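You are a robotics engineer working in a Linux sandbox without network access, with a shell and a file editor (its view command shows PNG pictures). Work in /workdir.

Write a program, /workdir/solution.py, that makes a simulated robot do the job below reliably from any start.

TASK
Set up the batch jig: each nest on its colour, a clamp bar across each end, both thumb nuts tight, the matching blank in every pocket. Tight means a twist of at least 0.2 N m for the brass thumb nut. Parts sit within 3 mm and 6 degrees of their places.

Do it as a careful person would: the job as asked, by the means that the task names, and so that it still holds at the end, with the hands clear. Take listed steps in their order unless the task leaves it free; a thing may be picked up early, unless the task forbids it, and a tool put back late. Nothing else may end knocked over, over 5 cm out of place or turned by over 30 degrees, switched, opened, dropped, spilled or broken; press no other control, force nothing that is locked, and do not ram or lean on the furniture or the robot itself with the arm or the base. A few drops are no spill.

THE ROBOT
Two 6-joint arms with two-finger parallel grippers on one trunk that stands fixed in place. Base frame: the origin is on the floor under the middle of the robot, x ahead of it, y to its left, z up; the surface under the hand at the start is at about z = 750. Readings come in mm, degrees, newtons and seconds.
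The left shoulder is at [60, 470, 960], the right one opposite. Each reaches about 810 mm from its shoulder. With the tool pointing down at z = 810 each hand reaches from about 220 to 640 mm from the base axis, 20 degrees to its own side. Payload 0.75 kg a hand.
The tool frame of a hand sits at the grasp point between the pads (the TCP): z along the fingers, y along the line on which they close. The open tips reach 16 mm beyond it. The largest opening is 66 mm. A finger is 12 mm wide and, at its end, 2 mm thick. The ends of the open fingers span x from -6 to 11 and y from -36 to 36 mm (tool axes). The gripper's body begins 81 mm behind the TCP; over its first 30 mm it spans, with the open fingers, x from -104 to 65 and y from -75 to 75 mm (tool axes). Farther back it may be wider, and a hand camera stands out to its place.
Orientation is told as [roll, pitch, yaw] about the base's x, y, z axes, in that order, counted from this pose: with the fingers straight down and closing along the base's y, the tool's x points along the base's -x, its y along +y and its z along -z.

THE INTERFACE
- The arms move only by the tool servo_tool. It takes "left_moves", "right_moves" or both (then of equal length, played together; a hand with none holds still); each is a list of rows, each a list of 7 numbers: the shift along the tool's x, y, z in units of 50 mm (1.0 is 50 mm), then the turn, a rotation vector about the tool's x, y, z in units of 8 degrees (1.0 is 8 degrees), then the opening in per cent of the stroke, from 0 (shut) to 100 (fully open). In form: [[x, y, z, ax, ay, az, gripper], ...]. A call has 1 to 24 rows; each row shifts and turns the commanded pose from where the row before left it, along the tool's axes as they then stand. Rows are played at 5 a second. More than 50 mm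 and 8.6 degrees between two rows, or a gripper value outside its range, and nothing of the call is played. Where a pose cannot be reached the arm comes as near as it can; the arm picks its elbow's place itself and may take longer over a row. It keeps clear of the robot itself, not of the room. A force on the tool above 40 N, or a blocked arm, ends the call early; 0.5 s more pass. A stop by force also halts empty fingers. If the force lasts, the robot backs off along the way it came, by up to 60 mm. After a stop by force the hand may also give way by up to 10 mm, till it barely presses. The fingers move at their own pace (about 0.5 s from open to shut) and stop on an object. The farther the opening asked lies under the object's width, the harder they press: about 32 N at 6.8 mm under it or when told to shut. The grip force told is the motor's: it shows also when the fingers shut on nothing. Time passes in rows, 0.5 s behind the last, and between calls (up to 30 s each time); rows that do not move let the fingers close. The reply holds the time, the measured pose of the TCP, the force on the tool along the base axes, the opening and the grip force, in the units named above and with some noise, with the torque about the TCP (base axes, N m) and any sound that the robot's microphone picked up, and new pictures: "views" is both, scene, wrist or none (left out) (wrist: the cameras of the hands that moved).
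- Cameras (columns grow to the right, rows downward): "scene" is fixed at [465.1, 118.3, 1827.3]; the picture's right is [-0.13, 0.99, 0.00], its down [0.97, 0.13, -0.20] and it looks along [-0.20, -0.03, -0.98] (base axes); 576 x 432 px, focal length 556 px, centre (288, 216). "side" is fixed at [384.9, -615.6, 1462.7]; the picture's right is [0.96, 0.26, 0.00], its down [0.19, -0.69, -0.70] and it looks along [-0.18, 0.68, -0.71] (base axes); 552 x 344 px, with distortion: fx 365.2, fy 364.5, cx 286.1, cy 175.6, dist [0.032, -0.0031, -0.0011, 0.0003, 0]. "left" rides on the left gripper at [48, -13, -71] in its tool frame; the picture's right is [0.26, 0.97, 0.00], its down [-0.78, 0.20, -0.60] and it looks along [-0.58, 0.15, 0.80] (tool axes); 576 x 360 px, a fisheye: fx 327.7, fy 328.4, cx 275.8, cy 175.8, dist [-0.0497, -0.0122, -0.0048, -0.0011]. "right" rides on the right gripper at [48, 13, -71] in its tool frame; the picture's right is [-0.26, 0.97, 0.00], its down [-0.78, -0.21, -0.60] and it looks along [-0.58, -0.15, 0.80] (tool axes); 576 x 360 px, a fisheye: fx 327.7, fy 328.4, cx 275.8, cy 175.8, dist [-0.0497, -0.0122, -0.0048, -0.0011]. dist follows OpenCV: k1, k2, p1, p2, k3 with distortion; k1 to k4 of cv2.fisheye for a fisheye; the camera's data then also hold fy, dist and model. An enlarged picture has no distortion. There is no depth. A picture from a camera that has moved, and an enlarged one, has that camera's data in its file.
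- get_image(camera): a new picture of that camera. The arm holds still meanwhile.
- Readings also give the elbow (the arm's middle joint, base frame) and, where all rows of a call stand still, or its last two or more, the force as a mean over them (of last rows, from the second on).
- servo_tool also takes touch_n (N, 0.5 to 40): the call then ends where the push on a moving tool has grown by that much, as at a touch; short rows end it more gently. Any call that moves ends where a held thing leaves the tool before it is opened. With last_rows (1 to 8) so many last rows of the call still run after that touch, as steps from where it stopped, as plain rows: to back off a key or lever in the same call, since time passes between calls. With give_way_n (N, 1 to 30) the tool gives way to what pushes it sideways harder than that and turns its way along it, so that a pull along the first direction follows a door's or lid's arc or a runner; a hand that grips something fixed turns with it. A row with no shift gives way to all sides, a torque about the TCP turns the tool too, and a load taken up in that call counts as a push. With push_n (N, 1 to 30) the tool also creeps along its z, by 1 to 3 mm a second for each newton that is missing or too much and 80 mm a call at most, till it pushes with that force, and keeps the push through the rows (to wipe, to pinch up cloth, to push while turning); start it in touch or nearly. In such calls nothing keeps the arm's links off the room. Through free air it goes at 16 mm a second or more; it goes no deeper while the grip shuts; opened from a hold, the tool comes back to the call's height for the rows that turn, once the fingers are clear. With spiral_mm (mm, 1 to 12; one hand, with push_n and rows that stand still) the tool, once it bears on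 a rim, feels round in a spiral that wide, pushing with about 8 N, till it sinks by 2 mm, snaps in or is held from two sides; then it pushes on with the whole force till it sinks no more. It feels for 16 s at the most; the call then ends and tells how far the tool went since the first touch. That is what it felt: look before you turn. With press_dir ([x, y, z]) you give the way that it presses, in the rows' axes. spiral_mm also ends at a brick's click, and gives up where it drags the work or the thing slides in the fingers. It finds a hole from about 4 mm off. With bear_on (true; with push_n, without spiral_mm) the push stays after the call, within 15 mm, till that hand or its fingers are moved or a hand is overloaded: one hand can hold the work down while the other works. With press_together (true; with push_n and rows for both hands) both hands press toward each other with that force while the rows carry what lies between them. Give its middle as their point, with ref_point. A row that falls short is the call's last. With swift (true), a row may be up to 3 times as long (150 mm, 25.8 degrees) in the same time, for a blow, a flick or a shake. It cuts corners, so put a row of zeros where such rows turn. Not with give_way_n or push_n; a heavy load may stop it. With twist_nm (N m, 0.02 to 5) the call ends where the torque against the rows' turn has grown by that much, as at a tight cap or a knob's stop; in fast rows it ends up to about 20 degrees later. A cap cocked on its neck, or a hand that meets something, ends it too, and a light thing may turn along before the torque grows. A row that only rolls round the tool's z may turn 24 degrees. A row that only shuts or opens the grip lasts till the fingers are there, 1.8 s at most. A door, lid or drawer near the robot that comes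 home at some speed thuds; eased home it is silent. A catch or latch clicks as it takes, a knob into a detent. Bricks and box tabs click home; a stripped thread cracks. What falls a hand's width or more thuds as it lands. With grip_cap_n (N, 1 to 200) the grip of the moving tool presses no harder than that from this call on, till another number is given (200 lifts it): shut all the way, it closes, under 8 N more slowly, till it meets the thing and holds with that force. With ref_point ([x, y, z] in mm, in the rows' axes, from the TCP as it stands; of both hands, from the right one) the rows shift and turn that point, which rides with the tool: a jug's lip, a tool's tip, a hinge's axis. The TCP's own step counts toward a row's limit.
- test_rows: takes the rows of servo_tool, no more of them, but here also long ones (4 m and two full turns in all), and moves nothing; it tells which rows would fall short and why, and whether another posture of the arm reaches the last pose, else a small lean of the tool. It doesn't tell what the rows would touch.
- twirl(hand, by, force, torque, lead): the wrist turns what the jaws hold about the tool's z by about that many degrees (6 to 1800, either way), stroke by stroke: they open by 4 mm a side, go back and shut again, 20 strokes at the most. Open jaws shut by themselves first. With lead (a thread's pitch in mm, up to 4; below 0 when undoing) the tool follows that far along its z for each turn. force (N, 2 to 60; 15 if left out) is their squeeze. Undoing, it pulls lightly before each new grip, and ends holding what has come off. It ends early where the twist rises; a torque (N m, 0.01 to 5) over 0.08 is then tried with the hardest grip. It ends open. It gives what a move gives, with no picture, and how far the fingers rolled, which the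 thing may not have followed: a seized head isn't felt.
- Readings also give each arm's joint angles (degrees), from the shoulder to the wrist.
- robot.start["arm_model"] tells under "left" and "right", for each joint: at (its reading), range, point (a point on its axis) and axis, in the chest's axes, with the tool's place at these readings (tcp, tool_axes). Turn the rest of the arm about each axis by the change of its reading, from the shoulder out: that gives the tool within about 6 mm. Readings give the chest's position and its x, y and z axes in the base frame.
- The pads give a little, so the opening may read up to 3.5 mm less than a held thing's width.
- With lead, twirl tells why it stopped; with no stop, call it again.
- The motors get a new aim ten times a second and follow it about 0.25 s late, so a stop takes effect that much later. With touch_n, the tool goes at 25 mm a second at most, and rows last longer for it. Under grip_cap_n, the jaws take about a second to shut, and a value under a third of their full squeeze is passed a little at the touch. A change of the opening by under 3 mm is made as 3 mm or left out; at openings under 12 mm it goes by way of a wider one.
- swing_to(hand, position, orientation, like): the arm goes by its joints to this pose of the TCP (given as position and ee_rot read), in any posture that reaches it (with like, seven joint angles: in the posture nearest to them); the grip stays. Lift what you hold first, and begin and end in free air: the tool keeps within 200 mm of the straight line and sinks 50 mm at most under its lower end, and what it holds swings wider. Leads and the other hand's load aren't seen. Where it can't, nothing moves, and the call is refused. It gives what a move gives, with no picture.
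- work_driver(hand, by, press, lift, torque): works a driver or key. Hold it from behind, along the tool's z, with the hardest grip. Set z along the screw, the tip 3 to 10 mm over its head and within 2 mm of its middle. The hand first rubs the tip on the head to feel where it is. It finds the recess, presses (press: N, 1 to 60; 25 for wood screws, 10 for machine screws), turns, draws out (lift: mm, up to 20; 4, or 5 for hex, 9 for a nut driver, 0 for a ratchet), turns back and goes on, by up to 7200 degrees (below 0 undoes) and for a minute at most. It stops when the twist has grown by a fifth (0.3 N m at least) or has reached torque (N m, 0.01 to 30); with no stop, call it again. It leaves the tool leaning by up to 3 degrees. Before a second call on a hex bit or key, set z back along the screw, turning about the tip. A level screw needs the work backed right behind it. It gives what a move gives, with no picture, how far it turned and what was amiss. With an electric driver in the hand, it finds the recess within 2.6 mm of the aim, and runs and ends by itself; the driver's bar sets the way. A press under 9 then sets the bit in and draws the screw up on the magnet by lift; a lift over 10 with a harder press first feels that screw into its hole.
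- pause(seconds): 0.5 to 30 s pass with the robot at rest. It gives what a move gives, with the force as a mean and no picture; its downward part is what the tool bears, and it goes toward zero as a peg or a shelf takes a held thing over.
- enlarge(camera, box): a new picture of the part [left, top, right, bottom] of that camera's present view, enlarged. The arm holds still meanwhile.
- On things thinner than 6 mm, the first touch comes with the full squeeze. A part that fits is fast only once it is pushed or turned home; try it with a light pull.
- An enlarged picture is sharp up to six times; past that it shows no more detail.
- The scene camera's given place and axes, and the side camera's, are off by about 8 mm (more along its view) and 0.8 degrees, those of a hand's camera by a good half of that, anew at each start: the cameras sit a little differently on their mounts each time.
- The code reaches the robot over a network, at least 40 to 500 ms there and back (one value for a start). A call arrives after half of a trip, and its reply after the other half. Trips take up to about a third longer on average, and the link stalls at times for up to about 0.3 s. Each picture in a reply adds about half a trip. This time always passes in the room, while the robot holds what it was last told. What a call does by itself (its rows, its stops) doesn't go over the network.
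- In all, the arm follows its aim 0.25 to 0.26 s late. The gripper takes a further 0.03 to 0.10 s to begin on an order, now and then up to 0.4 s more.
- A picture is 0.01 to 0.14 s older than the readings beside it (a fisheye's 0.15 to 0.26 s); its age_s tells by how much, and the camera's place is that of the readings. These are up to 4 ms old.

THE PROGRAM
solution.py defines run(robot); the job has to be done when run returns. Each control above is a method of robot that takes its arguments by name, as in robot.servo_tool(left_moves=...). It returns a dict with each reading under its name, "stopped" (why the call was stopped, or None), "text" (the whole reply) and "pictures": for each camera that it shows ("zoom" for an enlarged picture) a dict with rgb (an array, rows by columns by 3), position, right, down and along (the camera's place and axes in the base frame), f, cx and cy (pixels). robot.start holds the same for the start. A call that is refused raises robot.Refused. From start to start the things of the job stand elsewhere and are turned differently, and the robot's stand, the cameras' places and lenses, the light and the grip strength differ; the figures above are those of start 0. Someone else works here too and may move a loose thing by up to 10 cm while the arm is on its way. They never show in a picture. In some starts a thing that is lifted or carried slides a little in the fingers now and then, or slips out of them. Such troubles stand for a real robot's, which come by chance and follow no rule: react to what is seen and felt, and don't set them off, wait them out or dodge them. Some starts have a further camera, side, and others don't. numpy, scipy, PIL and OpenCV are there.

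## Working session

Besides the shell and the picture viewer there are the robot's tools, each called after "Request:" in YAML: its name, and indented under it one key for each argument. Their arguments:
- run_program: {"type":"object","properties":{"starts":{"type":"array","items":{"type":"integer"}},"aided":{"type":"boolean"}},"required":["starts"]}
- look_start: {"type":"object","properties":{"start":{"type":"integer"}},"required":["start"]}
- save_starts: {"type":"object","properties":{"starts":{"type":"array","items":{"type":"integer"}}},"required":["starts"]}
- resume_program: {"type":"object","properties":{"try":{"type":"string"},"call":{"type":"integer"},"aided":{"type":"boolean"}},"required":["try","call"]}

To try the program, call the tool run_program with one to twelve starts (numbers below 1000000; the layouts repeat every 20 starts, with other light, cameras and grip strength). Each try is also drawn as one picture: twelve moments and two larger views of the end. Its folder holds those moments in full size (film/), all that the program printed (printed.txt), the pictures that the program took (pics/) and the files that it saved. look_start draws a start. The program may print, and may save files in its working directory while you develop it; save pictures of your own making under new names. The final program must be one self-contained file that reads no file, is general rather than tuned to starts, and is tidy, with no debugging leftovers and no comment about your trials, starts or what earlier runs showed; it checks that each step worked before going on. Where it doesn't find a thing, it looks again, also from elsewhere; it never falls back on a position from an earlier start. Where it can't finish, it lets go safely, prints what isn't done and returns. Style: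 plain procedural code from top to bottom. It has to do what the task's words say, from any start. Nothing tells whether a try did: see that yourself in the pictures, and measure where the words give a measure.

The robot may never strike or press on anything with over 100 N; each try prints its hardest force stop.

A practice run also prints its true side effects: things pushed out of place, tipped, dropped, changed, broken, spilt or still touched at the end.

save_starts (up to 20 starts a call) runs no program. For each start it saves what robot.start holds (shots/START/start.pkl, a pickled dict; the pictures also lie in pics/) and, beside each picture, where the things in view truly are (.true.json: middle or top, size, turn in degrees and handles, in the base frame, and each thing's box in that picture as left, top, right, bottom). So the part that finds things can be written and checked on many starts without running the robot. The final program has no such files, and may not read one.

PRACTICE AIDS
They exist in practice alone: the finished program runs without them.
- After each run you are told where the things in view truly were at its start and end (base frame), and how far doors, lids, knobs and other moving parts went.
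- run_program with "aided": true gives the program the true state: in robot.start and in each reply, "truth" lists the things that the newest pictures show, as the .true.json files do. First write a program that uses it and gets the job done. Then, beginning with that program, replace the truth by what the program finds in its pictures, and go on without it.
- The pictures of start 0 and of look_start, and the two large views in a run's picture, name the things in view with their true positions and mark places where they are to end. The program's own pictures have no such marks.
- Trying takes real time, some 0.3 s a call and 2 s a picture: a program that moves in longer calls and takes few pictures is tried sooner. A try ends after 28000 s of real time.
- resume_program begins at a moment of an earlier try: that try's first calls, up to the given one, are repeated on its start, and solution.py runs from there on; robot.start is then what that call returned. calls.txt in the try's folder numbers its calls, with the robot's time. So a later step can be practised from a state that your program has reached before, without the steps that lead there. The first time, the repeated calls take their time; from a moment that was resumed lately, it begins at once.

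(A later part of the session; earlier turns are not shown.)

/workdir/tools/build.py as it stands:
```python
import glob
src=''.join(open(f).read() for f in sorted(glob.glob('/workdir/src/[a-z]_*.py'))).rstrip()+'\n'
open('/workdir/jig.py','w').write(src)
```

```bash
cd /workdir; cat src/g_plan.py src/h_handle.py
```

```text
# ---------------------------------------------------------------- choosing arm and grip

HOVER = 42.0
LEANS = (0, 8, -8, 16, -16, 23, -23, 29, -29, 35, 40)
SPARE = 14.0    # how much wider than a part the fingers open


def grip_pose(name, lean, offset):
    """The tool's pose in the frame of a part that it grips, leaning about the closing line.
    A nut is taken on the tool's axis, the rest in the middle of the pads."""
    height = KINDS[name].pinch + 5 * abs(np.sin(np.radians(lean))) + 2 * np.cos(np.radians(lean))
    return (shift(offset if lean >= 0 else -offset, 0, height) @ turn('y', -lean) @ DOWN
            @ shift(0 if name == 'nut' else -PAD, 0, -14))


def alike(name, pose):
    """The poses in which a part looks and fits the same."""
    return [pose @ turn('z', a) for a in range(0, 360, KINDS[name].symmetry or 15)]


def strain(q):
    """How awkward a posture is: a stretched elbow, a straight or a twisted wrist."""
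    return (max(0, 42 - q[2]) / 20) ** 2 + (max(0, 40 - abs(q[4])) / 18) ** 2 + (q[3] / 110) ** 2 \
        + 0.5 * (q[4] < 0)


def stances(world, name, pose, gap, without, lift=0.0):
    """For each arm and grip, the best way to have the hand on a part that lies at this pose."""
    maps = [height_map(world, margin, without) for margin in (2, 6, 12)]
    points, table = hand_points(gap), {}
    for arm, lean, offset in itertools.product(world.arms, LEANS, KINDS[name].offsets):
        grip, options = grip_pose(name, lean, offset), []
        if norm(shoulder(arm.side)[:2] - pose[:2, 3]) > 630 + 3.5 * abs(lean) - offset:
            continue
        for way in alike(name, pose):
            tool = shift(z=lift) @ way @ grip
            for q in postures(arm, tool):
                options.append((strain(q) + world.doubt * world.dice.random(), way, tool, q))
        for cost, way, tool, q in sorted(options, key=lambda option: option[0]):
            key, hand = (arm.name, lean, offset), apply(tool, points)
            if key in table and table[key].cost < cost:
                break
            high = [h for h in postures(arm, shift(z=HOVER + 18) @ tool) if abs(h - q).max() < 45]
            if high and abs(q[4]) > 14 and headroom(arm, maps[0], hand) > 0:
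                cost += sum(p for p, m in zip((1.0, 0.3), maps[1:]) if headroom(arm, m, hand) < 0)
                if key not in table or cost < table[key].cost:
                    table[key] = Record(arm=arm, key=key, cost=cost, pose=way, grip=grip, joints=q)
    return table


def release_height(world, seat):
    """A nest next to a seated one is let go above it, and slides down its pins."""
    beside = [s for s in world.seats if s.part and 'nest' in s.name and apart(s.pose, seat.pose) < 50]
    return 10.5 if 'nest' in seat.name and beside else seat.entry - 0.5 if seat.name == 'nut' else 0.0


def seat_stances(world, seat):
    return stances(world, seat.name, world.jig.pose @ seat.pose, KINDS[seat.name].width + 5, [],
                   release_height(world, seat))


def part_stances(world, part, pose=None):
    return stances(world, part.name, part.pose if pose is None else pose,
                   KINDS[part.name].width + SPARE, [part])


def best_move(start, end, care):
    """The cheapest grip that serves at both ends; care weighs the end."""
    moves = [Record(cost=start[key].cost + care * (end[key].cost + (key[1] / 32) ** 2 + (key[2] / 36) ** 2),
                    start=start[key], end=end[key]) for key in start if key in end]
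    return min(moves, key=lambda move: move.cost, default=Record(cost=np.inf))


def free_spots(world, part, count):
    """Bare places among the job's things, those that both arms reach best first."""
    heights, (low, high) = height_map(world, 14, [part]), world.bounds
    points, spots = outline_points(bodies(part.name, shift(z=0.5))), []
    places = sorted(itertools.product(np.arange(low[0], high[0], 12), np.arange(low[1], high[1], 12)),
                    key=lambda p: max(norm(shoulder(side)[:2] - p) for side in (1, -1)))
    for place in places:
        if all(norm(spot[:2, 3] - place) > 35 for spot in spots):
            for angle in range(0, KINDS[part.name].symmetry or 1, 30 if KINDS[part.name].symmetry != 90 else 45):
                pose = shift(*place, TABLE) @ turn('z', angle)
                body = apply(pose, points)
                if (body[:, :2] > low).all() and (body[:, :2] < high).all() \
                        and headroom(world.arms[0], heights, body) > 0:
                    spots.append(pose)
        if len(spots) >= count:
            break
    return spots


def plan(world, seats):
    """The next move: a part to its seat, or else to a spot from which it can get there."""
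    parts = [(part, part_stances(world, part)) for part in world.parts
             if not part.seat and part.name in [seat.name for seat in seats]]
    ends = [(seat, seat_stances(world, seat)) for seat in seats]
    pairs = [(best_move(start, end, 2), part, seat, start, end) for part, start in parts
             for seat, end in ends if seat.name == part.name and start and end]
    if not pairs:
        raise Trouble('no %s is in sight and within reach' % seats[0].name)
    move, part, seat, start, end = min(pairs, key=lambda pair: pair[0].cost)
    best = Record(cost=move.cost, move=move, part=part, seat=seat)
    if best.cost > 3:
        for spot in free_spots(world, part, 16):
            between = part_stances(world, part, spot)
            first = best_move(start, between, 0.5)
            cost = 2.5 + first.cost + min(best_move(between, e, 2).cost for s, e in ends if s.name == part.name)
            if cost < best.cost:
                best = Record(cost=cost, move=first, part=part, seat=None)
    if best.cost == np.inf:
        raise Trouble('no grip takes the %s to its place' % part.name)
    return best


# ---------------------------------------------------------------- taking and putting down

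def nearest_alike(name, pose, like):
    """The same pose of a part, turned by its symmetry to come nearest to the other."""
    angle, step = heading(inv(like) @ pose), KINDS[name].symmetry
    return pose @ turn('z', -(step * np.round(angle / step) if step else angle))


def locate(world, arm, part):
    """Find a loose part under the hand; tells whether it still lies where it was thought to."""
    view, old = hand_view(arm), part.pose
    screens = hand_screens(arm, view)
    others = [p for p in world.parts if p is not part and not p.seat]
    found = sightings(view, part.name, old[:2, 3] - 20, old[:2, 3] + 20, 3, screens=screens, taken=others)
    found = [judge(view, part.name, f.pose, (3, 3, 1, 0.5, 0.5, 3), screens) for f in found]
    best = max(found, key=lambda f: f.score, default=None)
    if not best or best.score < 0.5:
        raise Trouble('the %s is not where it was' % part.name)
    part.pose = nearest_alike(part.name, best.pose, old)
    return apart(part.pose, old) < 8 and abs(heading(inv(old) @ part.pose)) < 8


def grips(arm, name):
    return abs(arm.gap + 0.8 - KINDS[name].width) < 2.2


def pick(world, part, stance):
    """Lift a part; gives False, with the hand empty, if it has been moved."""
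    arm, kind = stance.arm, KINDS[part.name]
    take_turn(world, arm)
    set_gap(arm, kind.width + SPARE)
    part.pose = stance.pose
    travel(world, arm, raised(arm, stance.joints, HOVER))
    if not locate(world, arm, part):
        return False
    tool = part.pose @ stance.grip
    approach(arm, shift(z=kind.height - kind.pinch + 4) @ tool, 1.3)
    if lower(arm, tool) > 3:
        raise Trouble('something is in the way of the fingers at the %s' % part.name)
    set_gap(arm, 0)
    if not grips(arm, part.name):
        set_gap(arm, kind.width + SPARE)
        raise Trouble('the fingers missed the %s' % part.name)
    miss = (inv(tool) @ tool_pose(arm))[:3, 3] * [1, 0, 1]
    arm.held, arm.hold, arm.key = part, shift(*-miss) @ inv(stance.grip), stance.key
    rise(arm, HOVER)
    return True


def measure_hold(arm, view):
    """How the part sits in the fingers; it may have slid or swung between the pads."""
    name, tool = arm.held.name, view.pose @ inv(arm.mount)
    if not grips(arm, name):
        raise Trouble('the %s has slipped' % name)

    def attempt(hold, blur):
        return fit(view, bodies(name, tool @ hold), tool @ hold, (2, 0.7, 1.5, 1, 2, 1),
                   fingers(tool, arm.gap), blur)

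    best = attempt(arm.hold, 5)
    if best.share < 0.75:
        slides = [shift(PAD + x, 0, 14 + z) @ turn('y', a) @ shift(-PAD, 0, -14) @ arm.hold
                  for x, z, a in itertools.product((-4, 0, 4), (-2, 2, 6), (-6, 0, 6))]
        best = max([best] + [attempt(hold, 5) for hold in slides], key=lambda f: f.share)
    if best.share < 0.4:
        raise Trouble('the %s does not show in the fingers' % name)
    arm.hold = inv(tool) @ best.pose
    return best.share


def let_go(arm, spare):
    """Open, and leave the part where it is."""
    part = arm.held
    part.pose, arm.held = tool_pose(arm) @ arm.hold, None
    set_gap(arm, KINDS[part.name].width + spare)
    rise(arm, HOVER)


def put_down(world, stance):
    """Set the held part on a bare place; the table straightens one that has swung in the fingers."""
    arm, part = stance.arm, stance.arm.held
    travel(world, arm, raised(arm, stance.joints, HOVER))
    measure_hold(arm, hand_view(arm))
    tool = stance.pose @ stance.grip
    tool = shift(z=max(TABLE - (tool @ arm.hold)[2, 3], 0)) @ tool
    approach(arm, shift(z=8) @ tool, 3)
    if not any(lower(arm, shift(z=-depth) @ tool) > 1 for depth in (1.5, 4, 7)):
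        raise Trouble('the %s finds no ground' % part.name)
    if tool_pose(arm)[2, 3] > tool[2, 3] + 6:
        raise Trouble('something lies where the %s was to go' % part.name)
    let_go(arm, SPARE - 4)
    part.pose = level(part.pose, TABLE)


def set_aside(world, arm):
    """Get rid of the held part, so that it can be taken anew."""
    for spot in free_spots(world, arm.held, 40):
        options = part_stances(world, arm.held, spot)
        if arm.key in options:
            take_turn(world, arm)
            return put_down(world, options[arm.key])
    raise Trouble('there is no room to put the %s down' % arm.held.name)
```

```bash
cd /workdir; cat src/i_seat.py src/j_job.py; cat tools/wrap.py; cat tools/dv.py
```

```text
# ---------------------------------------------------------------- seating

def sight_jig(world, arm, view):
    seen = find_jig(world, arm, view, 0)
    if seen.share < 0.6:
        seen = max(seen, find_jig(world, arm, view, 20), key=lambda f: f.share)
    if seen.share < 0.45:
        raise Trouble('the jig is not where it was')
    move_jig(world, seen.pose)


def seat_pose(world, arm, view, seat):
    """Where the seat is by this picture. A pocket goes with its nest, which has some play."""
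    sight_jig(world, arm, view)
    pose = world.jig.pose @ seat.pose
    if seat.name not in BLANK_FOR.values():
        return pose
    nest = next(s for s in world.seats if 'nest' in s.name and abs(s.pose[1, 3] - seat.pose[1, 3]) < 1)
    drawn = world.jig.pose @ nest.pose
    seen = fit(view, bodies(nest.name, drawn), drawn, (0.6, 0.6, 0.3, 0.1, 0.1, 0.4),
               hand_screens(arm, view) + assembly(world, nest.part), 2)
    return seen.pose @ inv(drawn) @ pose


def aim(world, arm, seat, like):
    """The tool's pose that has the held part in its seat, by a new picture."""
    view = hand_view(arm)
    measure_hold(arm, view)
    if KINDS[seat.name].height > 10:
        close_view(arm, view, bodies(seat.name, tool_pose(arm) @ arm.hold))
    return nearest_alike(seat.name, seat_pose(world, arm, view, seat), like) @ inv(arm.hold)


def sideways(arm, tool):
    """How far the held part's corners are from lying straight over their places."""
    corners = KINDS[arm.held.name].solids[0].corners
    foot = corners[corners[:, 2] <= corners[:, 2].min()]
    return norm((apply(tool_pose(arm) @ arm.hold, foot) - apply(tool @ arm.hold, foot))[:, :2], axis=1).max()


def line_up(world, arm, seat, like, nudge):
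    """Bring the held part to just over its way in; gives the tool's pose in the seat."""
    tolerance = 0.35 if seat.name in BLANK_FOR.values() else 0.8
    tool = aim(world, arm, seat, like) @ nudge
    for attempt in range(5):
        approach(arm, shift(z=seat.entry + (6 if seat.name == 'nut' else 4)) @ tool, 2 * tolerance)
        tool = aim(world, arm, seat, like) @ nudge
        if sideways(arm, tool) < tolerance * (1.3 + 0.25 * attempt):
            break
    return tool


def in_seat(world, arm, seat, part):
    """How a part that was let go lies, in the frame of its seat."""
    view = hand_view(arm)
    drawn = seat_pose(world, arm, view, seat)
    screens = hand_screens(arm, view) + assembly(world, part)
    best = max((judge(view, part.name, drawn @ shift(z=z), (1, 1, 1.5, 1, 1, 1.5), screens)
                for z in np.linspace(0, seat.entry, 3)), key=lambda f: f.score)
    if best.score < 0.4:
        raise Trouble('the %s is not in its place' % part.name)
    return inv(drawn) @ best.pose


def insert(world, stance, seat):
    """Put the held part in its seat, a nut on the tip of its stud."""
    arm, part, rest = stance.arm, stance.arm.held, release_height(world, seat)
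    travel(world, arm, raised(arm, stance.joints, HOVER + seat.entry - rest - 10))
    for x, y in ((0, 0), (0, 0), (0.6, 0), (-0.6, 0), (0, 0.6), (0, -0.6)):
        tool = line_up(world, arm, seat, stance.pose, shift(x, y))
        if all(lower(arm, shift(z=z) @ tool) < 2 for z in np.arange(seat.entry - 4, rest, -8)):
            if lower(arm, shift(z=rest - 1.5) @ tool) < 3.2:
                break
        rise(arm, seat.entry + 8 + tool[2, 3] - tool_pose(arm)[2, 3])
    else:
        raise Trouble('the %s does not go into its place' % part.name)
    let_go(arm, 6)
    lie = in_seat(world, arm, seat, part)
    if lie[2, 3] > 2 + (rest if part.name == 'nut' else 0) or tilt(lie) > 4:
        raise Trouble('the %s has not gone right down' % part.name)
    part.pose = world.jig.pose @ seat.pose @ shift(z=rest if part.name == 'nut' else 0)
    part.seat, seat.part, seat.done = seat, part, part.name != 'nut'


# ---------------------------------------------------------------- tightening

PITCH = 1.25
TIGHT = 0.25    # N m as read, which includes the friction of the wrist


def rolled(arm, q, roll):
    """The posture with the last joint at this angle, counted in the sense that tightens."""
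    return np.r_[q[:5], roll * arm.side]


def tighten(world, seat):
    """Run the nut down, stroke by stroke, till the pads slip on it."""
    nut, options = seat.part, part_stances(world, seat.part)
    if not options:
        raise Trouble('no hand reaches the nut on its stud')
    key = min(options, key=lambda key: options[key].cost + abs(key[1]) / 4)
    stance, arm = options[key], options[key].arm
    middle, swing_by = (stance.joints[5] * arm.side, 45) if key[1] else (0, 160)
    rolls = np.linspace(max(middle - swing_by, -160), min(middle + swing_by, 160), 4 if key[1] else 9)
    take_turn(world, arm)
    set_gap(arm, KINDS['nut'].width + SPARE)
    travel(world, arm, raised(arm, stance.joints, HOVER))
    height = np.clip(in_seat(world, arm, seat, nut)[2, 3], 0, seat.entry)
    home = nearest_alike('nut', world.jig.pose @ seat.pose, stance.pose) @ stance.grip
    turned, firm = 0.0, 0
    while firm < 3:
        if turned > 10 * 360:
            raise Trouble('the nut does not get tight')
        tool = shift(z=max(height - PITCH * turned / 360, 0)) @ home
        start = rolled(arm, posture(arm, tool, np.r_[arm.joints[:5], stance.joints[5]]), rolls[0])
        swing(arm, rolled(arm, arm.joints + arm.sag, rolls[0]))
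        if norm(tool_pose(arm)[:3, 3] - tool[:3, 3]) > 2.2:
            approach(arm, tool_pose(arm, start), 1.0)
        rest = arm.joints + arm.sag
        swing(arm, rest)
        set_gap(arm, 0)
        for roll in rolls[1:]:
            if not grips(arm, 'nut') or firm >= 3:
                break
            swing(arm, rolled(arm, rest, roll))
            firm += -arm.moment @ tool_pose(arm)[:3, 2] > TIGHT
        turned += rolls[-1] - rolls[0]
        set_gap(arm, KINDS['nut'].width + SPARE)
    rise(arm, HOVER)
    travel(world, arm, raised(arm, stance.joints, HOVER))
    if in_seat(world, arm, seat, nut)[2, 3] > 2:
        raise Trouble('the nut binds before it is down on the bar')
    nut.pose, seat.done = world.jig.pose @ seat.pose, True


# ---------------------------------------------------------------- the job

def work(world):
    """Fill the seats in their order."""
    while not all(seat.done for seat in world.seats):
        waiting = [seat for seat in world.seats if not seat.done]
        waiting = [seat for seat in waiting if seat.stage == waiting[0].stage]
        loose_nuts = [seat for seat in waiting if seat.part]
        if loose_nuts:
            tighten(world, loose_nuts[0])
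            continue
        step = plan(world, waiting)
        if not pick(world, step.part, step.move.start):
            continue
        if step.seat:
            insert(world, step.move.end, step.seat)
        else:
            put_down(world, step.move.end)


def clear_hands(world):
    """Lift the hands away from whatever they were at."""
    for arm in world.arms:
        command(arm, world.robot.pause, seconds=0.5)
        if arm.held and not grips(arm, arm.held.name):
            world.parts.remove(arm.held)
            arm.held = None
        if tool_pose(arm)[2, 3] < TABLE + 90:
            if not arm.held and arm.gap < 45:
                set_gap(arm, arm.gap + 6)
            rise(arm, HOVER)


def finish(world):
    for attempt in range(12):
        try:
            if attempt or not world.jig:
                clear_hands(world)
                survey(world)
            for arm in world.arms:
                if arm.held:
                    set_aside(world, arm)
            work(world)
            break
        except Trouble as reason:
            print('Looking again:', reason)
            world.doubt = min(world.doubt + 0.3, 1.5)
    for arm in world.arms:
        park(world, arm)


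def run(robot):
    world = Record(robot=robot, arms=[make_arm(robot, 'left', -1), make_arm(robot, 'right', 1)],
                   jig=None, parts=[], seats=make_seats(), bounds=None, doubt=0,
                   dice=np.random.default_rng(0))
    finish(world)
"""Development wrapper: runs jig.py with logging."""
import sys, os, pickle, time, traceback, types, copy, json
import numpy as np, cv2
np.set_printoptions(precision=2, suppress=True, linewidth=200)
SRC = open('/workdir/jig.py').read()
J = types.ModuleType('jig'); sys.modules['jig'] = J
exec(compile(SRC, 'jig.py', 'exec'), J.__dict__)
NAMES={'jig plate':'jig','red nest':'red nest','green nest':'green nest','blue nest':'blue nest','clamp bar':'bar','brass thumb nut':'nut','brass seal':'seal','copper hexagon':'hexagon','aluminium cube':'cube'}
S = types.SimpleNamespace(n=0, last=None, world=None, truth=[], depth=0, calls=[], quiet=0)
OUT = open('log.txt', 'w')
def log(*a, show=False):
    t = '%4d %6.1f %s%s' % (S.n, S.last.get('clock', 0), '  ' * S.depth, ' '.join(str(x) for x in a))
    OUT.write(t + '\n'); OUT.flush()
    if show: print(t)
class Proxy:
    def __init__(s, robot): s._r = robot; s.start = robot.start; s.Refused = robot.Refused
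    def __getattr__(s, name):
        f = getattr(s._r, name)
        def call(**k):
            t0 = time.time()
            try: r = f(**k)
            except s.Refused as e:
                log('REFUSED', name, k, e, show=True); raise
            S.n += 1; S.last = dict(S.last, **r); r['real'] = time.time() - t0
            if r.get('pictures') and 'truth' in r: S.truth = r['truth']
            S.calls.append((S.n, name, k, {a: b for a, b in r.items() if a != 'pictures'}))
            if r.get('stopped'): log('STOPPED', name, r['stopped'][:160])
            for line in r.get('text', '').split('\n'):
                if 'sound' in line.lower() or 'heard' in line.lower(): log('SOUND', line[:200])
            return r
        return call
def snapshot(world):
    robots = world.robot; world.robot = None
    for a in world.arms: a.robot = None
    data = pickle.dumps(world)
    world.robot = robots
    for a in world.arms: a.robot = robots
    return data
def true_near(name, pose):
    c = [t for t in S.truth if NAMES.get(t['name']) == name]
    if not c: return ''
    t = min(c, key=lambda t: np.hypot(*(np.array(t['centre'][:2]) - pose[:2, 3])))
    return 'true %s z%s yaw %s tilt %s' % (t['centre'][:2], t['foot_top_z'][0], t['yaw'], t['tilt'])
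def P(pose): return '%s h%.1f t%.1f' % (pose[:3, 3].round(1), J.heading(pose), J.tilt(pose))
def hook(name, before=None, after=None):
    if not hasattr(J, name): return
    f = getattr(J, name)
    def g(*a, **k):
        n0, t0 = S.n, time.process_time()
        if before:
            m = before(*a, **k)
            if m: log(name, m)
        S.depth += 1
        try: r = f(*a, **k)
        except J.Trouble as e:
            if not getattr(e, 'told', 0): e.told = 1; log('TROUBLE in', name, ':', e)
            raise
        finally: S.depth -= 1
        if after:
            m = after(r, *a, **k)
            if m: log(name, '->', m, '(%d calls %.1fs)' % (S.n - n0, time.process_time() - t0) if S.n - n0 > 8 or time.process_time() - t0 > 1.5 else '')
        return r
    setattr(J, name, g)
os.makedirs('views', exist_ok=True); os.makedirs('ck', exist_ok=True)
def save_view(r, arm=None, *a, **k):
    if S.world is None: return
    if isinstance(arm, Proxy): arm = None
    pic = S.last['pictures']; pic = dict(pic[list(pic)[0]] if len(pic) == 1 or not hasattr(arm, 'name') else pic[arm.name])
    if not hasattr(arm, 'name'): pic = dict(rgb=np.clip(r.rgb, 0, 255).astype(np.uint8), scene=dict(vars(r), rgb=None))
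    pic['rgb'] = cv2.imencode('.png', pic['rgb'])[1]
    pickle.dump(dict(pic=pic, arm=getattr(arm, 'name', None), world=snapshot(S.world), truth=S.truth, pose=r.pose), open('views/%04d.pkl' % S.n, 'wb'))
def checkpoint(world, *a, **k):
    S.world = world
    open('ck/%04d.pkl' % S.n, 'wb').write(snapshot(world))
    return ' '
def lean_of(st): return '%s lean %.0f off %.0f q %s' % (st.arm.name, np.degrees(np.arcsin(st.grip[0, 2])), J.apply(st.grip, np.array([J.PAD, 0, 14]))[0], st.joints.round())
def install():
    hook('hand_view', after=save_view); hook('close_view', after=save_view); hook('scene_view', after=save_view)
    hook('survey', checkpoint, lambda r, w: 'jig %s %s\n' % (P(w.jig.pose), true_near('jig', w.jig.pose)) + '\n'.join('      %s %s' % (p.name, P(p.pose)) for p in w.parts if not p.seat))
    hook('calibrate', after=lambda r, w, a: '%s off %s base %s mount %s' % (a.name, a.offsets, a.base, J.to_six(np.linalg.inv(a.drawn_mount) @ a.mount)))
    hook('adjust_arm', after=lambda r, *a: str(r))
    hook('look_closer', after=lambda r, w, s, *a: '%s %s' % (s, ['%s %.2f %s' % (f.name, f.score, f.pose[:2, 3].round()) for f in r if f.score > .5]))
    hook('plan', checkpoint, lambda r, *a: '%s %s cost %.2f | %s' % (r.part.name, 'SEAT %s' % r.seat.pose[:2, 3] if r.seat else 'STAGE %s' % P(r.move.end.pose), r.cost, lean_of(r.move.end)))
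    hook('pick', lambda w, p, st: '%s %s %s' % (p.name, P(st.pose), lean_of(st)), lambda r, w, p, st: '%s gap %.1f' % (r, st.arm.gap))
    hook('locate', after=lambda r, w, a, p, *x: '%s %s %s' % (r, P(p.pose), true_near(p.name, p.pose)))
    hook('approach', after=lambda r, a, pose, *x, **k: 'miss %s' % J.to_six(np.linalg.inv(pose) @ J.tool_pose(a)))
    def lo(a, pose): S.xy = J.tool_pose(a)[:2, 3]
    hook('lower', lo, lambda r, a, pose: 'short %.2f drift %s F %s' % (r, J.tool_pose(a)[:2, 3] - S.xy, S.last[a.name + '_wrist_force']))
    def mh(a, v, *x): S.hold = a.hold
    hook('measure_hold', mh, lambda r, a, v, *x: 'change %s share %.2f gap %.1f %s' % (J.to_six(np.linalg.inv(S.hold) @ a.hold), r or 0, a.gap, true_near(a.held.name, J.tool_pose(a) @ a.hold)))
    J.print = lambda *a: log('PRINT', *a)
    f0 = J.fit
    def fit(*a, **k):
        S.fit = f0(*a, **k); return S.fit
    J.fit = fit
    hook('find_jig', after=lambda r, w, a, v, reach, *x: 'reach %s share %.2f n %d moved %s' % (reach, r.share, r.count, J.to_six(np.linalg.inv(w.jig.pose) @ r.pose)) if a.calibrated else '')
    hook('sideways', after=lambda r, a, tool: '%.2f %s' % (r, J.to_six(np.linalg.inv(tool @ a.hold) @ J.tool_pose(a) @ a.hold)))
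    hook('in_seat', after=lambda r, w, a, seat, part, *x: '%s %s' % (J.to_six(r), true_near(part.name, w.jig.pose @ seat.pose)))
    hook('insert', lambda *a: ' ', lambda r, *a: 'done'); hook('put_down', lambda *a: ' ', lambda r, *a: 'done')
    hook('tighten', checkpoint, lambda r, *a: 'done'); hook('travel'); hook('recover', lambda *a: ' ')
    hook('swing', after=lambda r, a, q: 'q5 %.0f M %.2f at %s gap %.1f' % (a.joints[5], -a.moment @ J.tool_pose(a)[:3, 2], J.tool_pose(a)[:3, 3].round(1), a.gap) if sys._getframe(2).f_code.co_name in ('tighten', 'stroke') else '')
def run(robot):
    open('jig_copy.txt', 'w').write(SRC)
    S.last = robot.start; S.truth = robot.start.get('truth', []); install(); t0 = time.time(); p = Proxy(robot)
    try:
        if robot.start['clock'] > 1:
            path = open('/workdir/resume.txt').read().strip(); S.n = int(os.path.basename(path)[:4])
            w = pickle.load(open(path, 'rb')); w.robot = p; S.world = w
            for a in w.arms: a.robot = p
            J.resume(w) if hasattr(J, 'resume') else J.finish(w) if hasattr(J, 'finish') else J.work(w)
        else: J.run(p)
    except Exception:
        log(traceback.format_exc()[-1500:]); print('CRASH', traceback.format_exc()[-150:])
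    finally:
        w = S.world
        log('END done %s/16 real %.0fs cpu %.0fs' % (sum(s.done for s in w.seats) if w else 0, time.time() - t0, time.process_time()), show=True)
        pickle.dump(S.calls, open('calls.pkl', 'wb'))
import sys,glob,pickle,json,time; sys.path.insert(0,'/workdir'); sys.path.insert(0,'/workdir/tools')
exec(open('/workdir/tools/build.py').read())
import jig as J
from jig import *
from PIL import Image
np.set_printoptions(precision=2,suppress=True,linewidth=200)
NAMES={'jig plate':'jig','red nest':'red nest','green nest':'green nest','blue nest':'blue nest','clamp bar':'bar','brass thumb nut':'nut','brass seal':'seal','copper hexagon':'hexagon','aluminium cube':'cube'}
def true_things(L):
    return [(NAMES[t['name']],shift(*t['centre'][:2],t['foot_top_z'][0])@turn('z',t['yaw'])) for t in L if t['name'] in NAMES]
def stitched(o):
    d=o['scene']['pictures']['scene']; big=dict(d); H,W=d['rgb'].shape[:2]
    rgb=cv2.resize(d['rgb'],None,fx=3,fy=3,interpolation=cv2.INTER_CUBIC)
    for t in o['tiles']:
        k=3*d['f']/t['f']
        A=np.array([[k,0,3*d['cx']-.5-k*(t['cx']-.5)],[0,k,3*d['cy']-.5-k*(t['cy']-.5)]])
        cv2.warpAffine(t['rgb'],A,(3*W,3*H),rgb,borderMode=cv2.BORDER_TRANSPARENT)
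    big.update(rgb=rgb,f=3*d['f'],cx=3*d['cx'],cy=3*d['cy']); big.pop('fy',None)
    return make_view(big)
def load_survey(s):
    o=pickle.load(open(glob.glob(f'/workdir/runs/02[01]_start{s}/survey.pkl')[0],'rb'))
    return o,stitched(o),true_things(o['scene']['truth'])
def draw(view,items,scale=2,screens=(),box=None):
    im=cv2.resize(np.clip(view.rgb,0,255).astype(np.uint8),None,fx=scale,fy=scale,interpolation=cv2.INTER_CUBIC)
    for model,col in items:
        P,*_=visible_edges(view,model,list(screens))
        for u in (project(view,P)+.5)*scale-.5: cv2.circle(im,(int(u[0]*16),int(u[1]*16)),12,col,-1,cv2.LINE_AA,4)
    if box is not None: im=im[int(box[1]*scale):int(box[3]*scale),int(box[0]*scale):int(box[2]*scale)]
    return im
def sheet(ims,cols,out='/workdir/view/a.png'):
    h=max(i.shape[0] for i in ims); w=max(i.shape[1] for i in ims); M=np.zeros((h*((len(ims)+cols-1)//cols),w*cols,3),np.uint8)
    for k,i in enumerate(ims): M[h*(k//cols):h*(k//cols)+i.shape[0],w*(k%cols):w*(k%cols)+i.shape[1]]=i
    Image.fromarray(M).save(out)
def label(im,t):
    im=np.ascontiguousarray(im); cv2.putText(im,t,(3,12),0,.42,(0,0,0),3); cv2.putText(im,t,(3,12),0,.42,(255,255,0),1); return im
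def rundir(run):
    import os
    return f'/workdir/runs/{run}' if os.path.isdir(f'/workdir/runs/{run}') else glob.glob(f'/workdir/runs/{run}*')[0]
def load_view(run,n):
    d=pickle.load(open(rundir(run)+'/views/%04d.pkl'%n,'rb'))
    pic=dict(d['pic']); pic['rgb']=cv2.imdecode(pic['rgb'],1); w=pickle.loads(d['world'])
    if 'scene' in pic: v=Record(**dict(pic['scene'],rgb=pic['rgb'].astype(np.float32)))
    else: v=make_view(pic,d['pose'])
    arm=next((a for a in w.arms if a.name==d['arm']),None)
    return v,w,arm,d['truth']
def views_of(run): return sorted(int(f[-8:-4]) for f in glob.glob(rundir(run)+'/views/*.pkl'))
def boxof(v,model,m=25):
    u=project(v,outline_points(model)); lo=np.maximum(u.min(0)-m,0); hi=np.minimum(u.max(0)+m,v.rgb.shape[1::-1]); return [*lo,*hi]
```

```bash
cd /workdir/runs; ls; for s in 6; do d=$(ls -d 026_start$s); grep -n "TROUBLE\|STOPPED\|SOUND\|plan ->\|END\|REFUSED" $d/log.txt | cut -c1-220 | head -70; done
```

```text
002_start0
003_start0
004_start0
005_start11
005_start4
005_start7
006_start20
007_start20
008_start7
009_start7
010_start7
011_start7
012_start7
013_start7
014_start7
015_start7
016_start7
017_start7
018_start7
019_start12
020_start100
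020_start101
020_start102
020_start103
020_start104
020_start105
020_start106
020_start107
020_start108
020_start109
021_start110
021_start111
021_start112
021_start113
021_start114
021_start115
021_start116
021_start117
021_start118
021_start119
022_start7
023_start7
024_start7
025_start11
025_start12
025_start4
025_start7
026_start0
026_start1
026_start10
026_start2
026_start3
026_start4
026_start6
026_start7
026_start8
026_start9
28:  62   91.2 plan -> red nest SEAT [  0. -45.] cost 0.00 | left lean 0 off 0 q [  44.   56.   52.    3.   71. -131.] 
61: 105  146.6 plan -> green nest SEAT [ 0. 45.] cost 0.30 | left lean 0 off 0 q [36. 44. 75.  3. 60. 41.] 
82: 137  183.2 plan -> blue nest SEAT [0. 0.] cost 0.00 | left lean 0 off 0 q [40. 49. 64.  3. 66. 45.] 
102: 167  216.0 plan -> bar SEAT [-84.   0.] cost 1.84 | right lean 23 off -22 q [ 55.  61.  43.  17.  59. -40.] 
130: 206  261.4 plan -> bar STAGE [393.8  -4.9 750. ] h180.0 t0.0 cost 3.69 | right lean 0 off 0 q [  54.   62.   43.    1.   75. -122.] 
142: 227  290.1 plan -> bar SEAT [84.  0.] cost 1.04 | left lean -8 off 0 q [ 32.  61.  42.  10.  73. 126.] 
149: 240  308.2       REFUSED swing_to {'hand': 'left', 'position': [555.2087830827356, 120.79900322572948, 864.1440388479309], 'orientation': [0.5843987237830729, 11.679559370575165, 95.99849259613818], 'like': [32.0615
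150: 240  308.2       TROUBLE in swing : a move was refused: it found no way there; nothing moved
172: 261  333.7 plan -> bar SEAT [84.  0.] cost 2.00 | left lean 0 off -22 q [ 33.  63.  36.   3.  80. -51.] 
186: 281  355.9     TROUBLE in lower : the left arm cannot get there
208: 301  380.8 plan -> bar SEAT [84.  0.] cost 1.86 | left lean 0 off -22 q [ 33.  63.  36.   3.  80. -51.] 
221: 325  406.5     TROUBLE in lower : the left arm cannot get there
224: 329  411.7       REFUSED swing_to {'hand': 'left', 'position': [158.77703833792046, 578.3267642180828, 1067.1173213817192], 'orientation': [0.05892107979117462, -2.1441902545193434, 44.92145934200968], 'like': [-47.
225: 329  411.7       TROUBLE in swing : a move was refused: it found no way there; nothing moved
247: 347  435.1 plan -> bar SEAT [84.  0.] cost 2.11 | left lean -8 off 22 q [ 30.  57.  50.  10.  69. 123.] 
254: 360  449.7       REFUSED swing_to {'hand': 'left', 'position': [554.2651592630855, 144.02208669368144, 888.250590167421], 'orientation': [0.20980065925378844, 11.585493818040135, 95.79983744980744], 'like': [30.2251
255: 360  449.7       TROUBLE in swing : a move was refused: it found no way there; nothing moved
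277: 380  474.7 plan -> bar SEAT [84.  0.] cost 1.55 | left lean 0 off -22 q [ 33.  63.  36.   3.  80. -51.] 
301: 412  508.6 plan -> nut SEAT [-84.   0.] cost 1.10 | right lean 23 off -3 q [60. 60. 40.  2. 57.  1.] 
314: 436  539.9       STOPPED swing_to stopped (right hand): the held thing left the tool; the commanded pose is now the measured one
315: 436  539.9       TROUBLE in swing : the right arm was stopped: stopped (right hand): the held thing left the tool; the commanded pose is now the measured one
364: 549  680.6 plan -> nut SEAT [-84.   0.] cost 1.37 | right lean 23 off -3 q [60. 57. 47.  3. 54. -2.] 
377: 578  716.6       STOPPED swing_to stopped (right hand): the force on the tool passed its limit at 47 N (the readings are from after the stop); the commanded pose is now the measured one
378: 578  716.6       TROUBLE in swing : the right arm was stopped: stopped (right hand): the force on the tool passed its limit at 47 N (the readings are from after the stop); the commanded pose is now the measured one
391: 621  773.7         REFUSED swing_to {'hand': 'left', 'position': [480.3715516972977, 55.03824866730638, 899.4151303644529], 'orientation': [-4.121060555405343, -8.540152250923468, 3.9882226605381486], 'like': [45.92
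392: 621  773.7         TROUBLE in swing : a move was refused: it found no way there; nothing moved
399: 643  800.9         STOPPED swing_to stopped (right hand): the held thing left the tool; the commanded pose is now the measured one
400: 643  800.9         TROUBLE in swing : the right arm was stopped: stopped (right hand): the held thing left the tool; the commanded pose is now the measured one
439: 732  911.1   TROUBLE in plan : no nut is in sight and within reach
487: 845 1047.7   TROUBLE in plan : no nut is in sight and within reach
530: 943 1167.6   TROUBLE in plan : no nut is in sight and within reach
532: 944 1170.5 END done 5/16 real 1305s cpu 121s
```

View /workdir/start0/pics/000_scene.png

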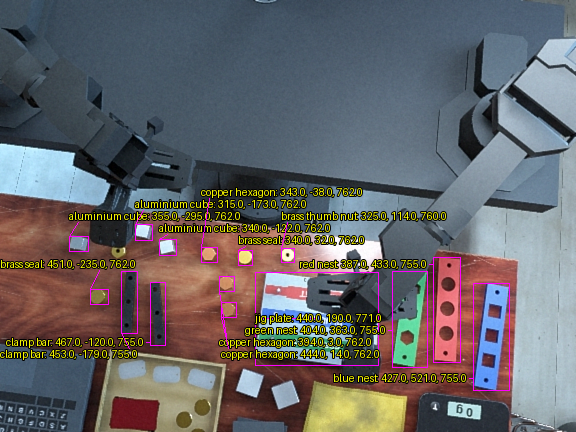

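```bash
cd /workdir/runs; sed -n '143,150p;173,187p;301,316p;364,378p' 026_start6/log.txt | cut -c1-260
```

```text
 227  290.1 pick bar [393.  -5. 750.] h-179.9 t0.0 left lean -8 off 0 q [  56.   55.   58.   -5.   62. -118.]
 232  299.0   locate -> True [393.6  -5.9 752.2] h180.0 t0.2 true [402.0, 3.0] z750.0 yaw 179.0 tilt 0 
 236  303.9   approach -> miss [-0.07 -0.07  0.34 -0.02 -0.09 -0.07] 
 237  304.9   lower -> short -0.62 drift [0.23 0.86] F [-0.4, 0.4, 1.2] 
 240  308.2 pick -> True gap 17.4 (13 calls 0.2s)
 240  308.2 insert  
 240  308.2       REFUSED swing_to {'hand': 'left', 'position': [555.2087830827356, 120.79900322572948, 864.1440388479309], 'orientation': [0.5843987237830729, 11.679559370575165, 95.99849259613818], 'like': [32.06159485108332, 56.13401026868459, 0.0, 37.33021
 240  308.2       TROUBLE in swing : a move was refused: it found no way there; nothing moved
 261  333.7 pick bar [392.8  -2.7 750. ] h179.7 t0.0 left lean 0 off -22 q [  51.   63.   41.    3.   75. -126.]
 265  337.9   locate -> True [392.1  -2.3 750.5] h179.9 t1.0 true [401.0, 7.0] z750.0 yaw 179.0 tilt 0 
 267  340.6   approach -> miss [-0.76  0.79 -0.04 -0.1  -0.1   0.05] 
 268  341.6   lower -> short 0.64 drift [0.13 0.2 ] F [-0.1, 0.2, 4.9] 
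 271  345.0 pick -> True gap 17.5 (10 calls 0.2s)
 271  345.0 insert  
 274  348.2   measure_hold -> change [-1.13  0.06  1.64  1.46  0.36 -0.68] share 0.84 gap 17.5 true [550.0, 119.0] z828.0 yaw -89.0 tilt 2 
 274  348.2   find_jig -> reach 0 share 0.87 n 875 moved [ 0.18 -0.22  1.09 -0.03  0.31  0.15] 
 278  353.1   approach -> miss [-0.22  0.45 -0.27 -0.06  0.06 -0.19] 
 280  354.3   measure_hold -> change [-0.13  0.03  0.37  0.46  0.43  0.02] share 0.79 gap 17.5 true [552.0, 119.0] z795.0 yaw -88.0 tilt 1 
 280  354.3   find_jig -> reach 0 share 0.91 n 588 moved [ 0.59 -0.14  0.25 -0.06 -0.08 -0.02] 
 280  354.3   sideways -> 0.81 [-0.42 -0.01 21.45  0.35  0.44  0.52] 
 281  355.9   lower -> short -1.46 drift [-0.25  0.02] F [-4.6, 3.0, 0.4] 
 281  355.9     TROUBLE in lower : the left arm cannot get there
 281  355.9 PRINT Looking again: the left arm cannot get there
 412  508.6 plan -> nut SEAT [-84.   0.] cost 1.10 | right lean 23 off -3 q [60. 60. 40.  2. 57.  1.] 
 412  508.6 pick nut [ 468.7 -376.2  750. ] h-106.4 t0.0 right lean 23 off -3 q [ 22.  41.  88. -18.  68. 142.]
 417  517.8   locate -> True [ 468.8 -369.5  752.8] h-106.4 t0.6 true [356.0, -192.0] z750.0 yaw -21.0 tilt 0 
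 421  522.6   approach -> miss [-0.15  0.5  -0.02  0.14  0.09  0.58] 
 422  523.6   lower -> short -0.33 drift [-0.61  0.15] F [1.2, 0.5, 1.4] 
 425  526.9 pick -> True gap 24.6 (13 calls 0.2s)
 425  526.9 insert  
 428  531.0   measure_hold -> change [ 1.14  0.05 -1.39  0.46  0.5  -0.06] share 0.70 gap 24.3 true [356.0, -192.0] z750.0 yaw -21.0 tilt 0 
 429  531.0   find_jig -> reach 0 share 0.83 n 1365 moved [ 0.87  1.27 -0.81 -0.1  -0.35 -0.03] 
 432  535.7   approach -> miss [1.04 0.83 0.68 0.21 0.4  0.26] 
 434  537.0   measure_hold -> change [ 0.86 -0.04 -0.29 -0.24 -1.83 -0.05] share 0.71 gap 24.3 true [356.0, -192.0] z750.0 yaw -21.0 tilt 0 
 435  537.0   find_jig -> reach 0 share 0.82 n 1192 moved [-0.84 -1.61  0.41  0.17  0.03  0.74] 
 435  537.0   sideways -> 3.34 [ 2.76  1.96 11.17 -0.45 -1.39 -0.27] 
 436  539.9       STOPPED swing_to stopped (right hand): the held thing left the tool; the commanded pose is now the measured one
 436  539.9       TROUBLE in swing : the right arm was stopped: stopped (right hand): the held thing left the tool; the commanded pose is now the measured one
 436  539.9 PRINT Looking again: the right arm was stopped: stopped (right hand): the held thing left the tool; the commanded pose is now the measured one
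 549  680.6 plan -> nut SEAT [-84.   0.] cost 1.37 | right lean 23 off -3 q [60. 57. 47.  3. 54. -2.] 
 549  680.6 pick nut [ 349.6 -200.1  750. ] h-88.5 t0.0 right lean 23 off -3 q [ 50.  40.  90. -15.  69. 151.]
 554  689.1   locate -> True [ 349.4 -199.4  752.6] h-88.5 t0.4 true [356.0, -192.0] z750.0 yaw -21.0 tilt 0 
 559  695.0   approach -> miss [ 0.3  -0.13  0.18 -0.21  0.11  0.2 ] 
 560  696.0   lower -> short -0.98 drift [ 0.18 -0.46] F [0.4, 0.8, 1.4] 
 563  699.4 pick -> True gap 24.6 (14 calls 0.2s)
 563  699.4 insert  
 566  703.6   measure_hold -> change [ 0.97 -0.07 -1.27  0.21 -0.18 -0.26] share 0.67 gap 24.6 true [377.0, 104.0] z826.0 yaw 133.0 tilt 1 
 567  703.6   find_jig -> reach 0 share 0.78 n 1411 moved [ 1.52  0.49 -0.07 -0.17  0.01 -0.05] 
 572  710.4   approach -> miss [-5.32  3.67 -5.63 -0.48 -0.86 -0.1 ] 
 574  711.6   measure_hold -> change [-1.94  0.02  8.15 -0.26  0.74  0.19] share 0.65 gap 24.2 true [379.0, 108.0] z812.0 yaw 140.0 tilt 0 
 575  711.6   find_jig -> reach 0 share 0.79 n 1273 moved [ 0.25 -0.07  0.18  0.01  0.16  0.05] 
 575  711.6   sideways -> 4.50 [ 0.95  4.31 29.03 -0.02 -0.29  0.47] 
 578  716.6       STOPPED swing_to stopped (right hand): the force on the tool passed its limit at 47 N (the readings are from after the stop); the commanded pose is now the measured one
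 578  716.6       TROUBLE in swing : the right arm was stopped: stopped (right hand): the force on the tool passed its limit at 47 N (the readings are from after the stop); the commanded pose is now the measured one
```

```bash
cd /workdir/runs; for s in 7 9 10; do d=$(ls -d 026_start$s); echo == $s; grep -n "TROUBLE\|STOPPED\|SOUND\|plan ->\|END" $d/log.txt | cut -c1-170 | head -40; done
```

```text
== 7
28:  65   94.7 plan -> red nest SEAT [  0. -45.] cost 0.01 | left lean 0 off 0 q [ 54.  51.  64.  -5.  65. 146.] 
49:  98  140.0 plan -> green nest SEAT [ 0. 45.] cost 1.01 | left lean 8 off -24 q [ 44.  58.  49.   1.  67. -46.] 
74: 133  182.0 plan -> blue nest SEAT [0. 0.] cost 0.13 | left lean 8 off 0 q [ 49.  52.  59.   2.  62. -42.] 
106: 176  231.0 plan -> bar SEAT [84.  0.] cost 0.75 | right lean 0 off -22 q [  47.   59.   45.    2.   74. -134.] 
126: 207  268.4 plan -> bar STAGE [286.7   9.3 750. ] h90.0 t0.0 cost 3.25 | right lean 0 off 0 q [ 64.  52.  63.   2.  63. -26.] 
138: 230  296.7 plan -> bar SEAT [-84.   0.] cost 0.75 | left lean 0 off -22 q [46. 42. 80. -4. 58. 47.] 
162: 262  336.1 plan -> nut SEAT [84.  0.] cost 0.13 | right lean 8 off -3 q [49. 46. 65.  1. 59.  3.] 
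178: 291  372.3   TROUBLE in insert : the nut has not gone right down
235: 431  543.2 plan -> nut SEAT [84.  0.] cost 0.17 | right lean -8 off -3 q [ 46.  50.  57.  10.  69. 102.] 
248: 459  577.6       STOPPED swing_to stopped (right hand): the force on the tool passed its limit at 44 N (the readings are from after the stop); the commanded pose is 
249: 459  577.6       TROUBLE in swing : the right arm was stopped: stopped (right hand): the force on the tool passed its limit at 44 N (the readings are from after the 
286: 545  687.0   TROUBLE in plan : no nut is in sight and within reach
322: 625  789.7   TROUBLE in plan : no nut is in sight and within reach
360: 711  899.5   TROUBLE in plan : no nut is in sight and within reach
396: 791 1001.3   TROUBLE in plan : no nut is in sight and within reach
432: 871 1102.6   TROUBLE in plan : no nut is in sight and within reach
470: 957 1211.0   TROUBLE in plan : no nut is in sight and within reach
508:1043 1319.5   TROUBLE in plan : no nut is in sight and within reach
544:1123 1421.0   TROUBLE in plan : no nut is in sight and within reach
581:1206 1527.0   TROUBLE in plan : no nut is in sight and within reach
617:1286 1631.2   TROUBLE in plan : no nut is in sight and within reach
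619:1287 1634.1 END done 5/16 real 1657s cpu 189s
== 9
28:  63   75.5 plan -> green nest SEAT [ 0. 45.] cost 0.30 | left lean 0 off 0 q [ 34.  61.  43.   1.  77. -60.] 
61: 112  128.5 plan -> red nest SEAT [  0. -45.] cost 0.00 | left lean 0 off 0 q [ 40.  44.  76.   1.  60. -54.] 
86: 149  162.1 plan -> blue nest SEAT [0. 0.] cost 0.00 | left lean 0 off 0 q [ 37.  50.  63.   1.  68. -58.] 
121: 196  202.9 plan -> bar STAGE [ 339.9 -176.1  750. ] h-90.0 t0.0 cost 9.60 | right lean 0 off 0 q [ 46.  30. 108.  -1.  40. 140.] 
126: 201  210.8 plan -> bar STAGE [ 339.9 -176.1  750. ] h-90.0 t0.0 cost 9.60 | right lean 0 off 0 q [ 46.  30. 108.  -1.  40. 140.] 
138: 220  228.9 plan -> bar STAGE [339.9 231.9 750. ] h90.0 t0.0 cost 4.35 | left lean 40 off -22 q [ 54.  49.  81. -21.  86. 148.] 
150: 243  256.8 plan -> bar SEAT [-84.   0.] cost 0.75 | left lean 0 off -22 q [  28.   44.   74.    1.   63. -156.] 
181: 287  297.9 plan -> bar STAGE [ 339.9 -176.1  750. ] h-90.0 t0.0 cost 8.12 | right lean 0 off 0 q [ 46.  30. 108.  -1.  40. 140.] 
193: 307  321.1 plan -> bar STAGE [339.9 231.9 750. ] h90.0 t0.0 cost 4.66 | left lean 40 off -22 q [ 54.  49.  81. -21.  86. 148.] 
205: 336  355.1 plan -> bar SEAT [84.  0.] cost 0.76 | left lean 0 off -22 q [44. 61. 40.  1. 80. 40.] 
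225: 363  379.7 plan -> nut SEAT [84.  0.] cost 1.29 | right lean -23 off -3 q [  52.   63.   35.   -5.   57. -167.] 
234: 379  398.4     TROUBLE in approach : the right arm cannot get there
238: 381  401.6       TROUBLE in swing : a move was refused: it found no way there; nothing moved
262: 410  433.4 plan -> nut SEAT [-84.   0.] cost 0.61 | left lean -16 off -3 q [ 33.  47.  64.  -9.  82. -43.] 
270: 421  447.5       TROUBLE in swing : a move was refused: it found no way there; nothing moved
274: 439  469.5         STOPPED swing_to stopped (right hand): the force on the tool passed its limit at 82 N (the readings are from after the stop); the commanded pose i
275: 439  469.5         TROUBLE in swing : the right arm was stopped: stopped (right hand): the force on the tool passed its limit at 82 N (the readings are from after th
279: 455  487.8         STOPPED swing_to stopped (right hand): the force on the tool passed its limit at 79 N (the readings are from after the stop); the commanded pose i
280: 455  487.8         TROUBLE in swing : the right arm was stopped: stopped (right hand): the force on the tool passed its limit at 79 N (the readings are from after th
284: 471  506.0         STOPPED swing_to stopped (right hand): the force on the tool passed its limit at 79 N (the readings are from after the stop); the commanded pose i
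285: 471  506.0         TROUBLE in swing : the right arm was stopped: stopped (right hand): the force on the tool passed its limit at 79 N (the readings are from after th
289: 487  523.8         STOPPED swing_to stopped (right hand): the force on the tool passed its limit at 82 N (the readings are from after the stop); the commanded pose i
290: 487  523.8         TROUBLE in swing : the right arm was stopped: stopped (right hand): the force on the tool passed its limit at 82 N (the readings are from after th
294: 503  542.2         STOPPED swing_to stopped (right hand): the force on the tool passed its limit at 75 N (the readings are from after the stop); the commanded pose i
295: 503  542.2         TROUBLE in swing : the right arm was stopped: stopped (right hand): the force on the tool passed its limit at 75 N (the readings are from after th
299: 519  560.1         STOPPED swing_to stopped (right hand): the force on the tool passed its limit at 85 N (the readings are from after the stop); the commanded pose i
300: 519  560.1         TROUBLE in swing : the right arm was stopped: stopped (right hand): the force on the tool passed its limit at 85 N (the readings are from after th
304: 535  577.9         STOPPED swing_to stopped (right hand): the force on the tool passed its limit at 73 N (the readings are from after the stop); the commanded pose i
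305: 535  577.9         TROUBLE in swing : the right arm was stopped: stopped (right hand): the force on the tool passed its limit at 73 N (the readings are from after th
309: 551  595.7         STOPPED swing_to stopped (right hand): the force on the tool passed its limit at 97 N (the readings are from after the stop); the commanded pose i
310: 551  595.7         TROUBLE in swing : the right arm was stopped: stopped (right hand): the force on the tool passed its limit at 97 N (the readings are from after th
314: 567  613.4         STOPPED swing_to stopped (right hand): the force on the tool passed its limit at 93 N (the readings are from after the stop); the commanded pose i
315: 567  613.4         TROUBLE in swing : the right arm was stopped: stopped (right hand): the force on the tool passed its limit at 93 N (the readings are from after th
317: 568  615.4 END done 5/16 real 743s cpu 67s
== 10
49: 128  163.9 plan -> green nest SEAT [ 0. 45.] cost 0.00 | left lean 0 off 0 q [ 45.  50.  65.   1.  68. -48.] 
74: 164  196.2 plan -> red nest SEAT [  0. -45.] cost 0.82 | left lean -16 off 0 q [ 56.  48.  70.  -8.  78. -33.] 
95: 195  222.7 plan -> blue nest SEAT [0. 0.] cost 0.08 | left lean 0 off 0 q [ 48.  43.  77.   1.  63. -44.] 
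115: 226  249.3 plan -> bar SEAT [84.  0.] cost 0.75 | right lean 0 off -22 q [56. 56. 50.  2. 75. 59.] 
135: 257  279.8 plan -> bar STAGE [262.9 -87.  750. ] h90.0 t0.0 cost 3.76 | right lean -16 off 0 q [ 65.  43.  84.  -6.  70. -19.] 
147: 277  299.8 plan -> bar SEAT [-84.   0.] cost 0.88 | left lean -8 off 22 q [37. 40. 82.  6. 67. 32.] 
167: 302  325.0 plan -> nut SEAT [84.  0.] cost 0.00 | right lean 0 off -3 q [ 54.  58.  43.   2.  81. -78.] 
229: 412  404.5     STOPPED swing_to stopped (right hand): the held thing left the tool; the commanded pose is now the measured one
230: 412  404.5     TROUBLE in swing : the right arm was stopped: stopped (right hand): the held thing left the tool; the commanded pose is now the measured one
271: 506  495.1 plan -> nut SEAT [84.  0.] cost 0.01 | right lean 0 off -3 q [  55.   56.   45.    2.   80. -166.] 
329: 606  571.2       STOPPED swing_to stopped (right hand): the force on the tool passed its limit at 40 N (the readings are from after the stop); the commanded pose is 
330: 606  571.2       TROUBLE in swing : the right arm was stopped: stopped (right hand): the force on the tool passed its limit at 40 N (the readings are from after the 
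334: 610  575.1       TROUBLE in swing : a move was refused: it found no way there; nothing moved
383: 719  681.3 plan -> nut SEAT [-84.   0.] cost 0.11 | left lean 0 off -3 q [41. 30. 94.  1. 58. -9.] 
385: 724  689.5     TROUBLE in locate : the nut is not where it was
437: 856  819.7   TROUBLE in plan : no nut is in sight and within reach
483: 967  931.1   TROUBLE in plan : no nut is in sight and within reach
531:1078 1042.4 plan -> nut SEAT [84.  0.] cost 0.11 | right lean 0 off -3 q [55. 55. 47.  2. 79. 30.] 
533:1083 1049.3     TROUBLE in locate : the nut is not where it was
551:1141 1105.9         TROUBLE in swing : a move was refused: it found no way there; nothing moved
590:1227 1196.1 plan -> nut SEAT [84.  0.] cost 1.10 | right lean 0 off -3 q [ 55.  55.  47.   2.  79. 105.] 
592:1232 1202.4     TROUBLE in locate : the nut is not where it was
630:1314 1283.5 plan -> nut SEAT [84.  0.] cost 0.21 | right lean 8 off -3 q [ 58.  58.  42.  -6.  84. 109.] 
632:1319 1290.4     TROUBLE in locate : the nut is not where it was
670:1401 1371.5 plan -> nut SEAT [84.  0.] cost 0.26 | right lean 0 off -3 q [  55.   55.   47.    2.   79. -165.] 
672:1406 1378.4     TROUBLE in locate : the nut is not where it was
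710:1488 1460.0 plan -> nut SEAT [84.  0.] cost 0.25 | right lean 0 off -3 q [55. 55. 47.  2. 79. 30.] 
712:1493 1466.6     TROUBLE in locate : the nut is not where it was
714:1494 1469.2 END done 5/16 real 1884s cpu 225s
```

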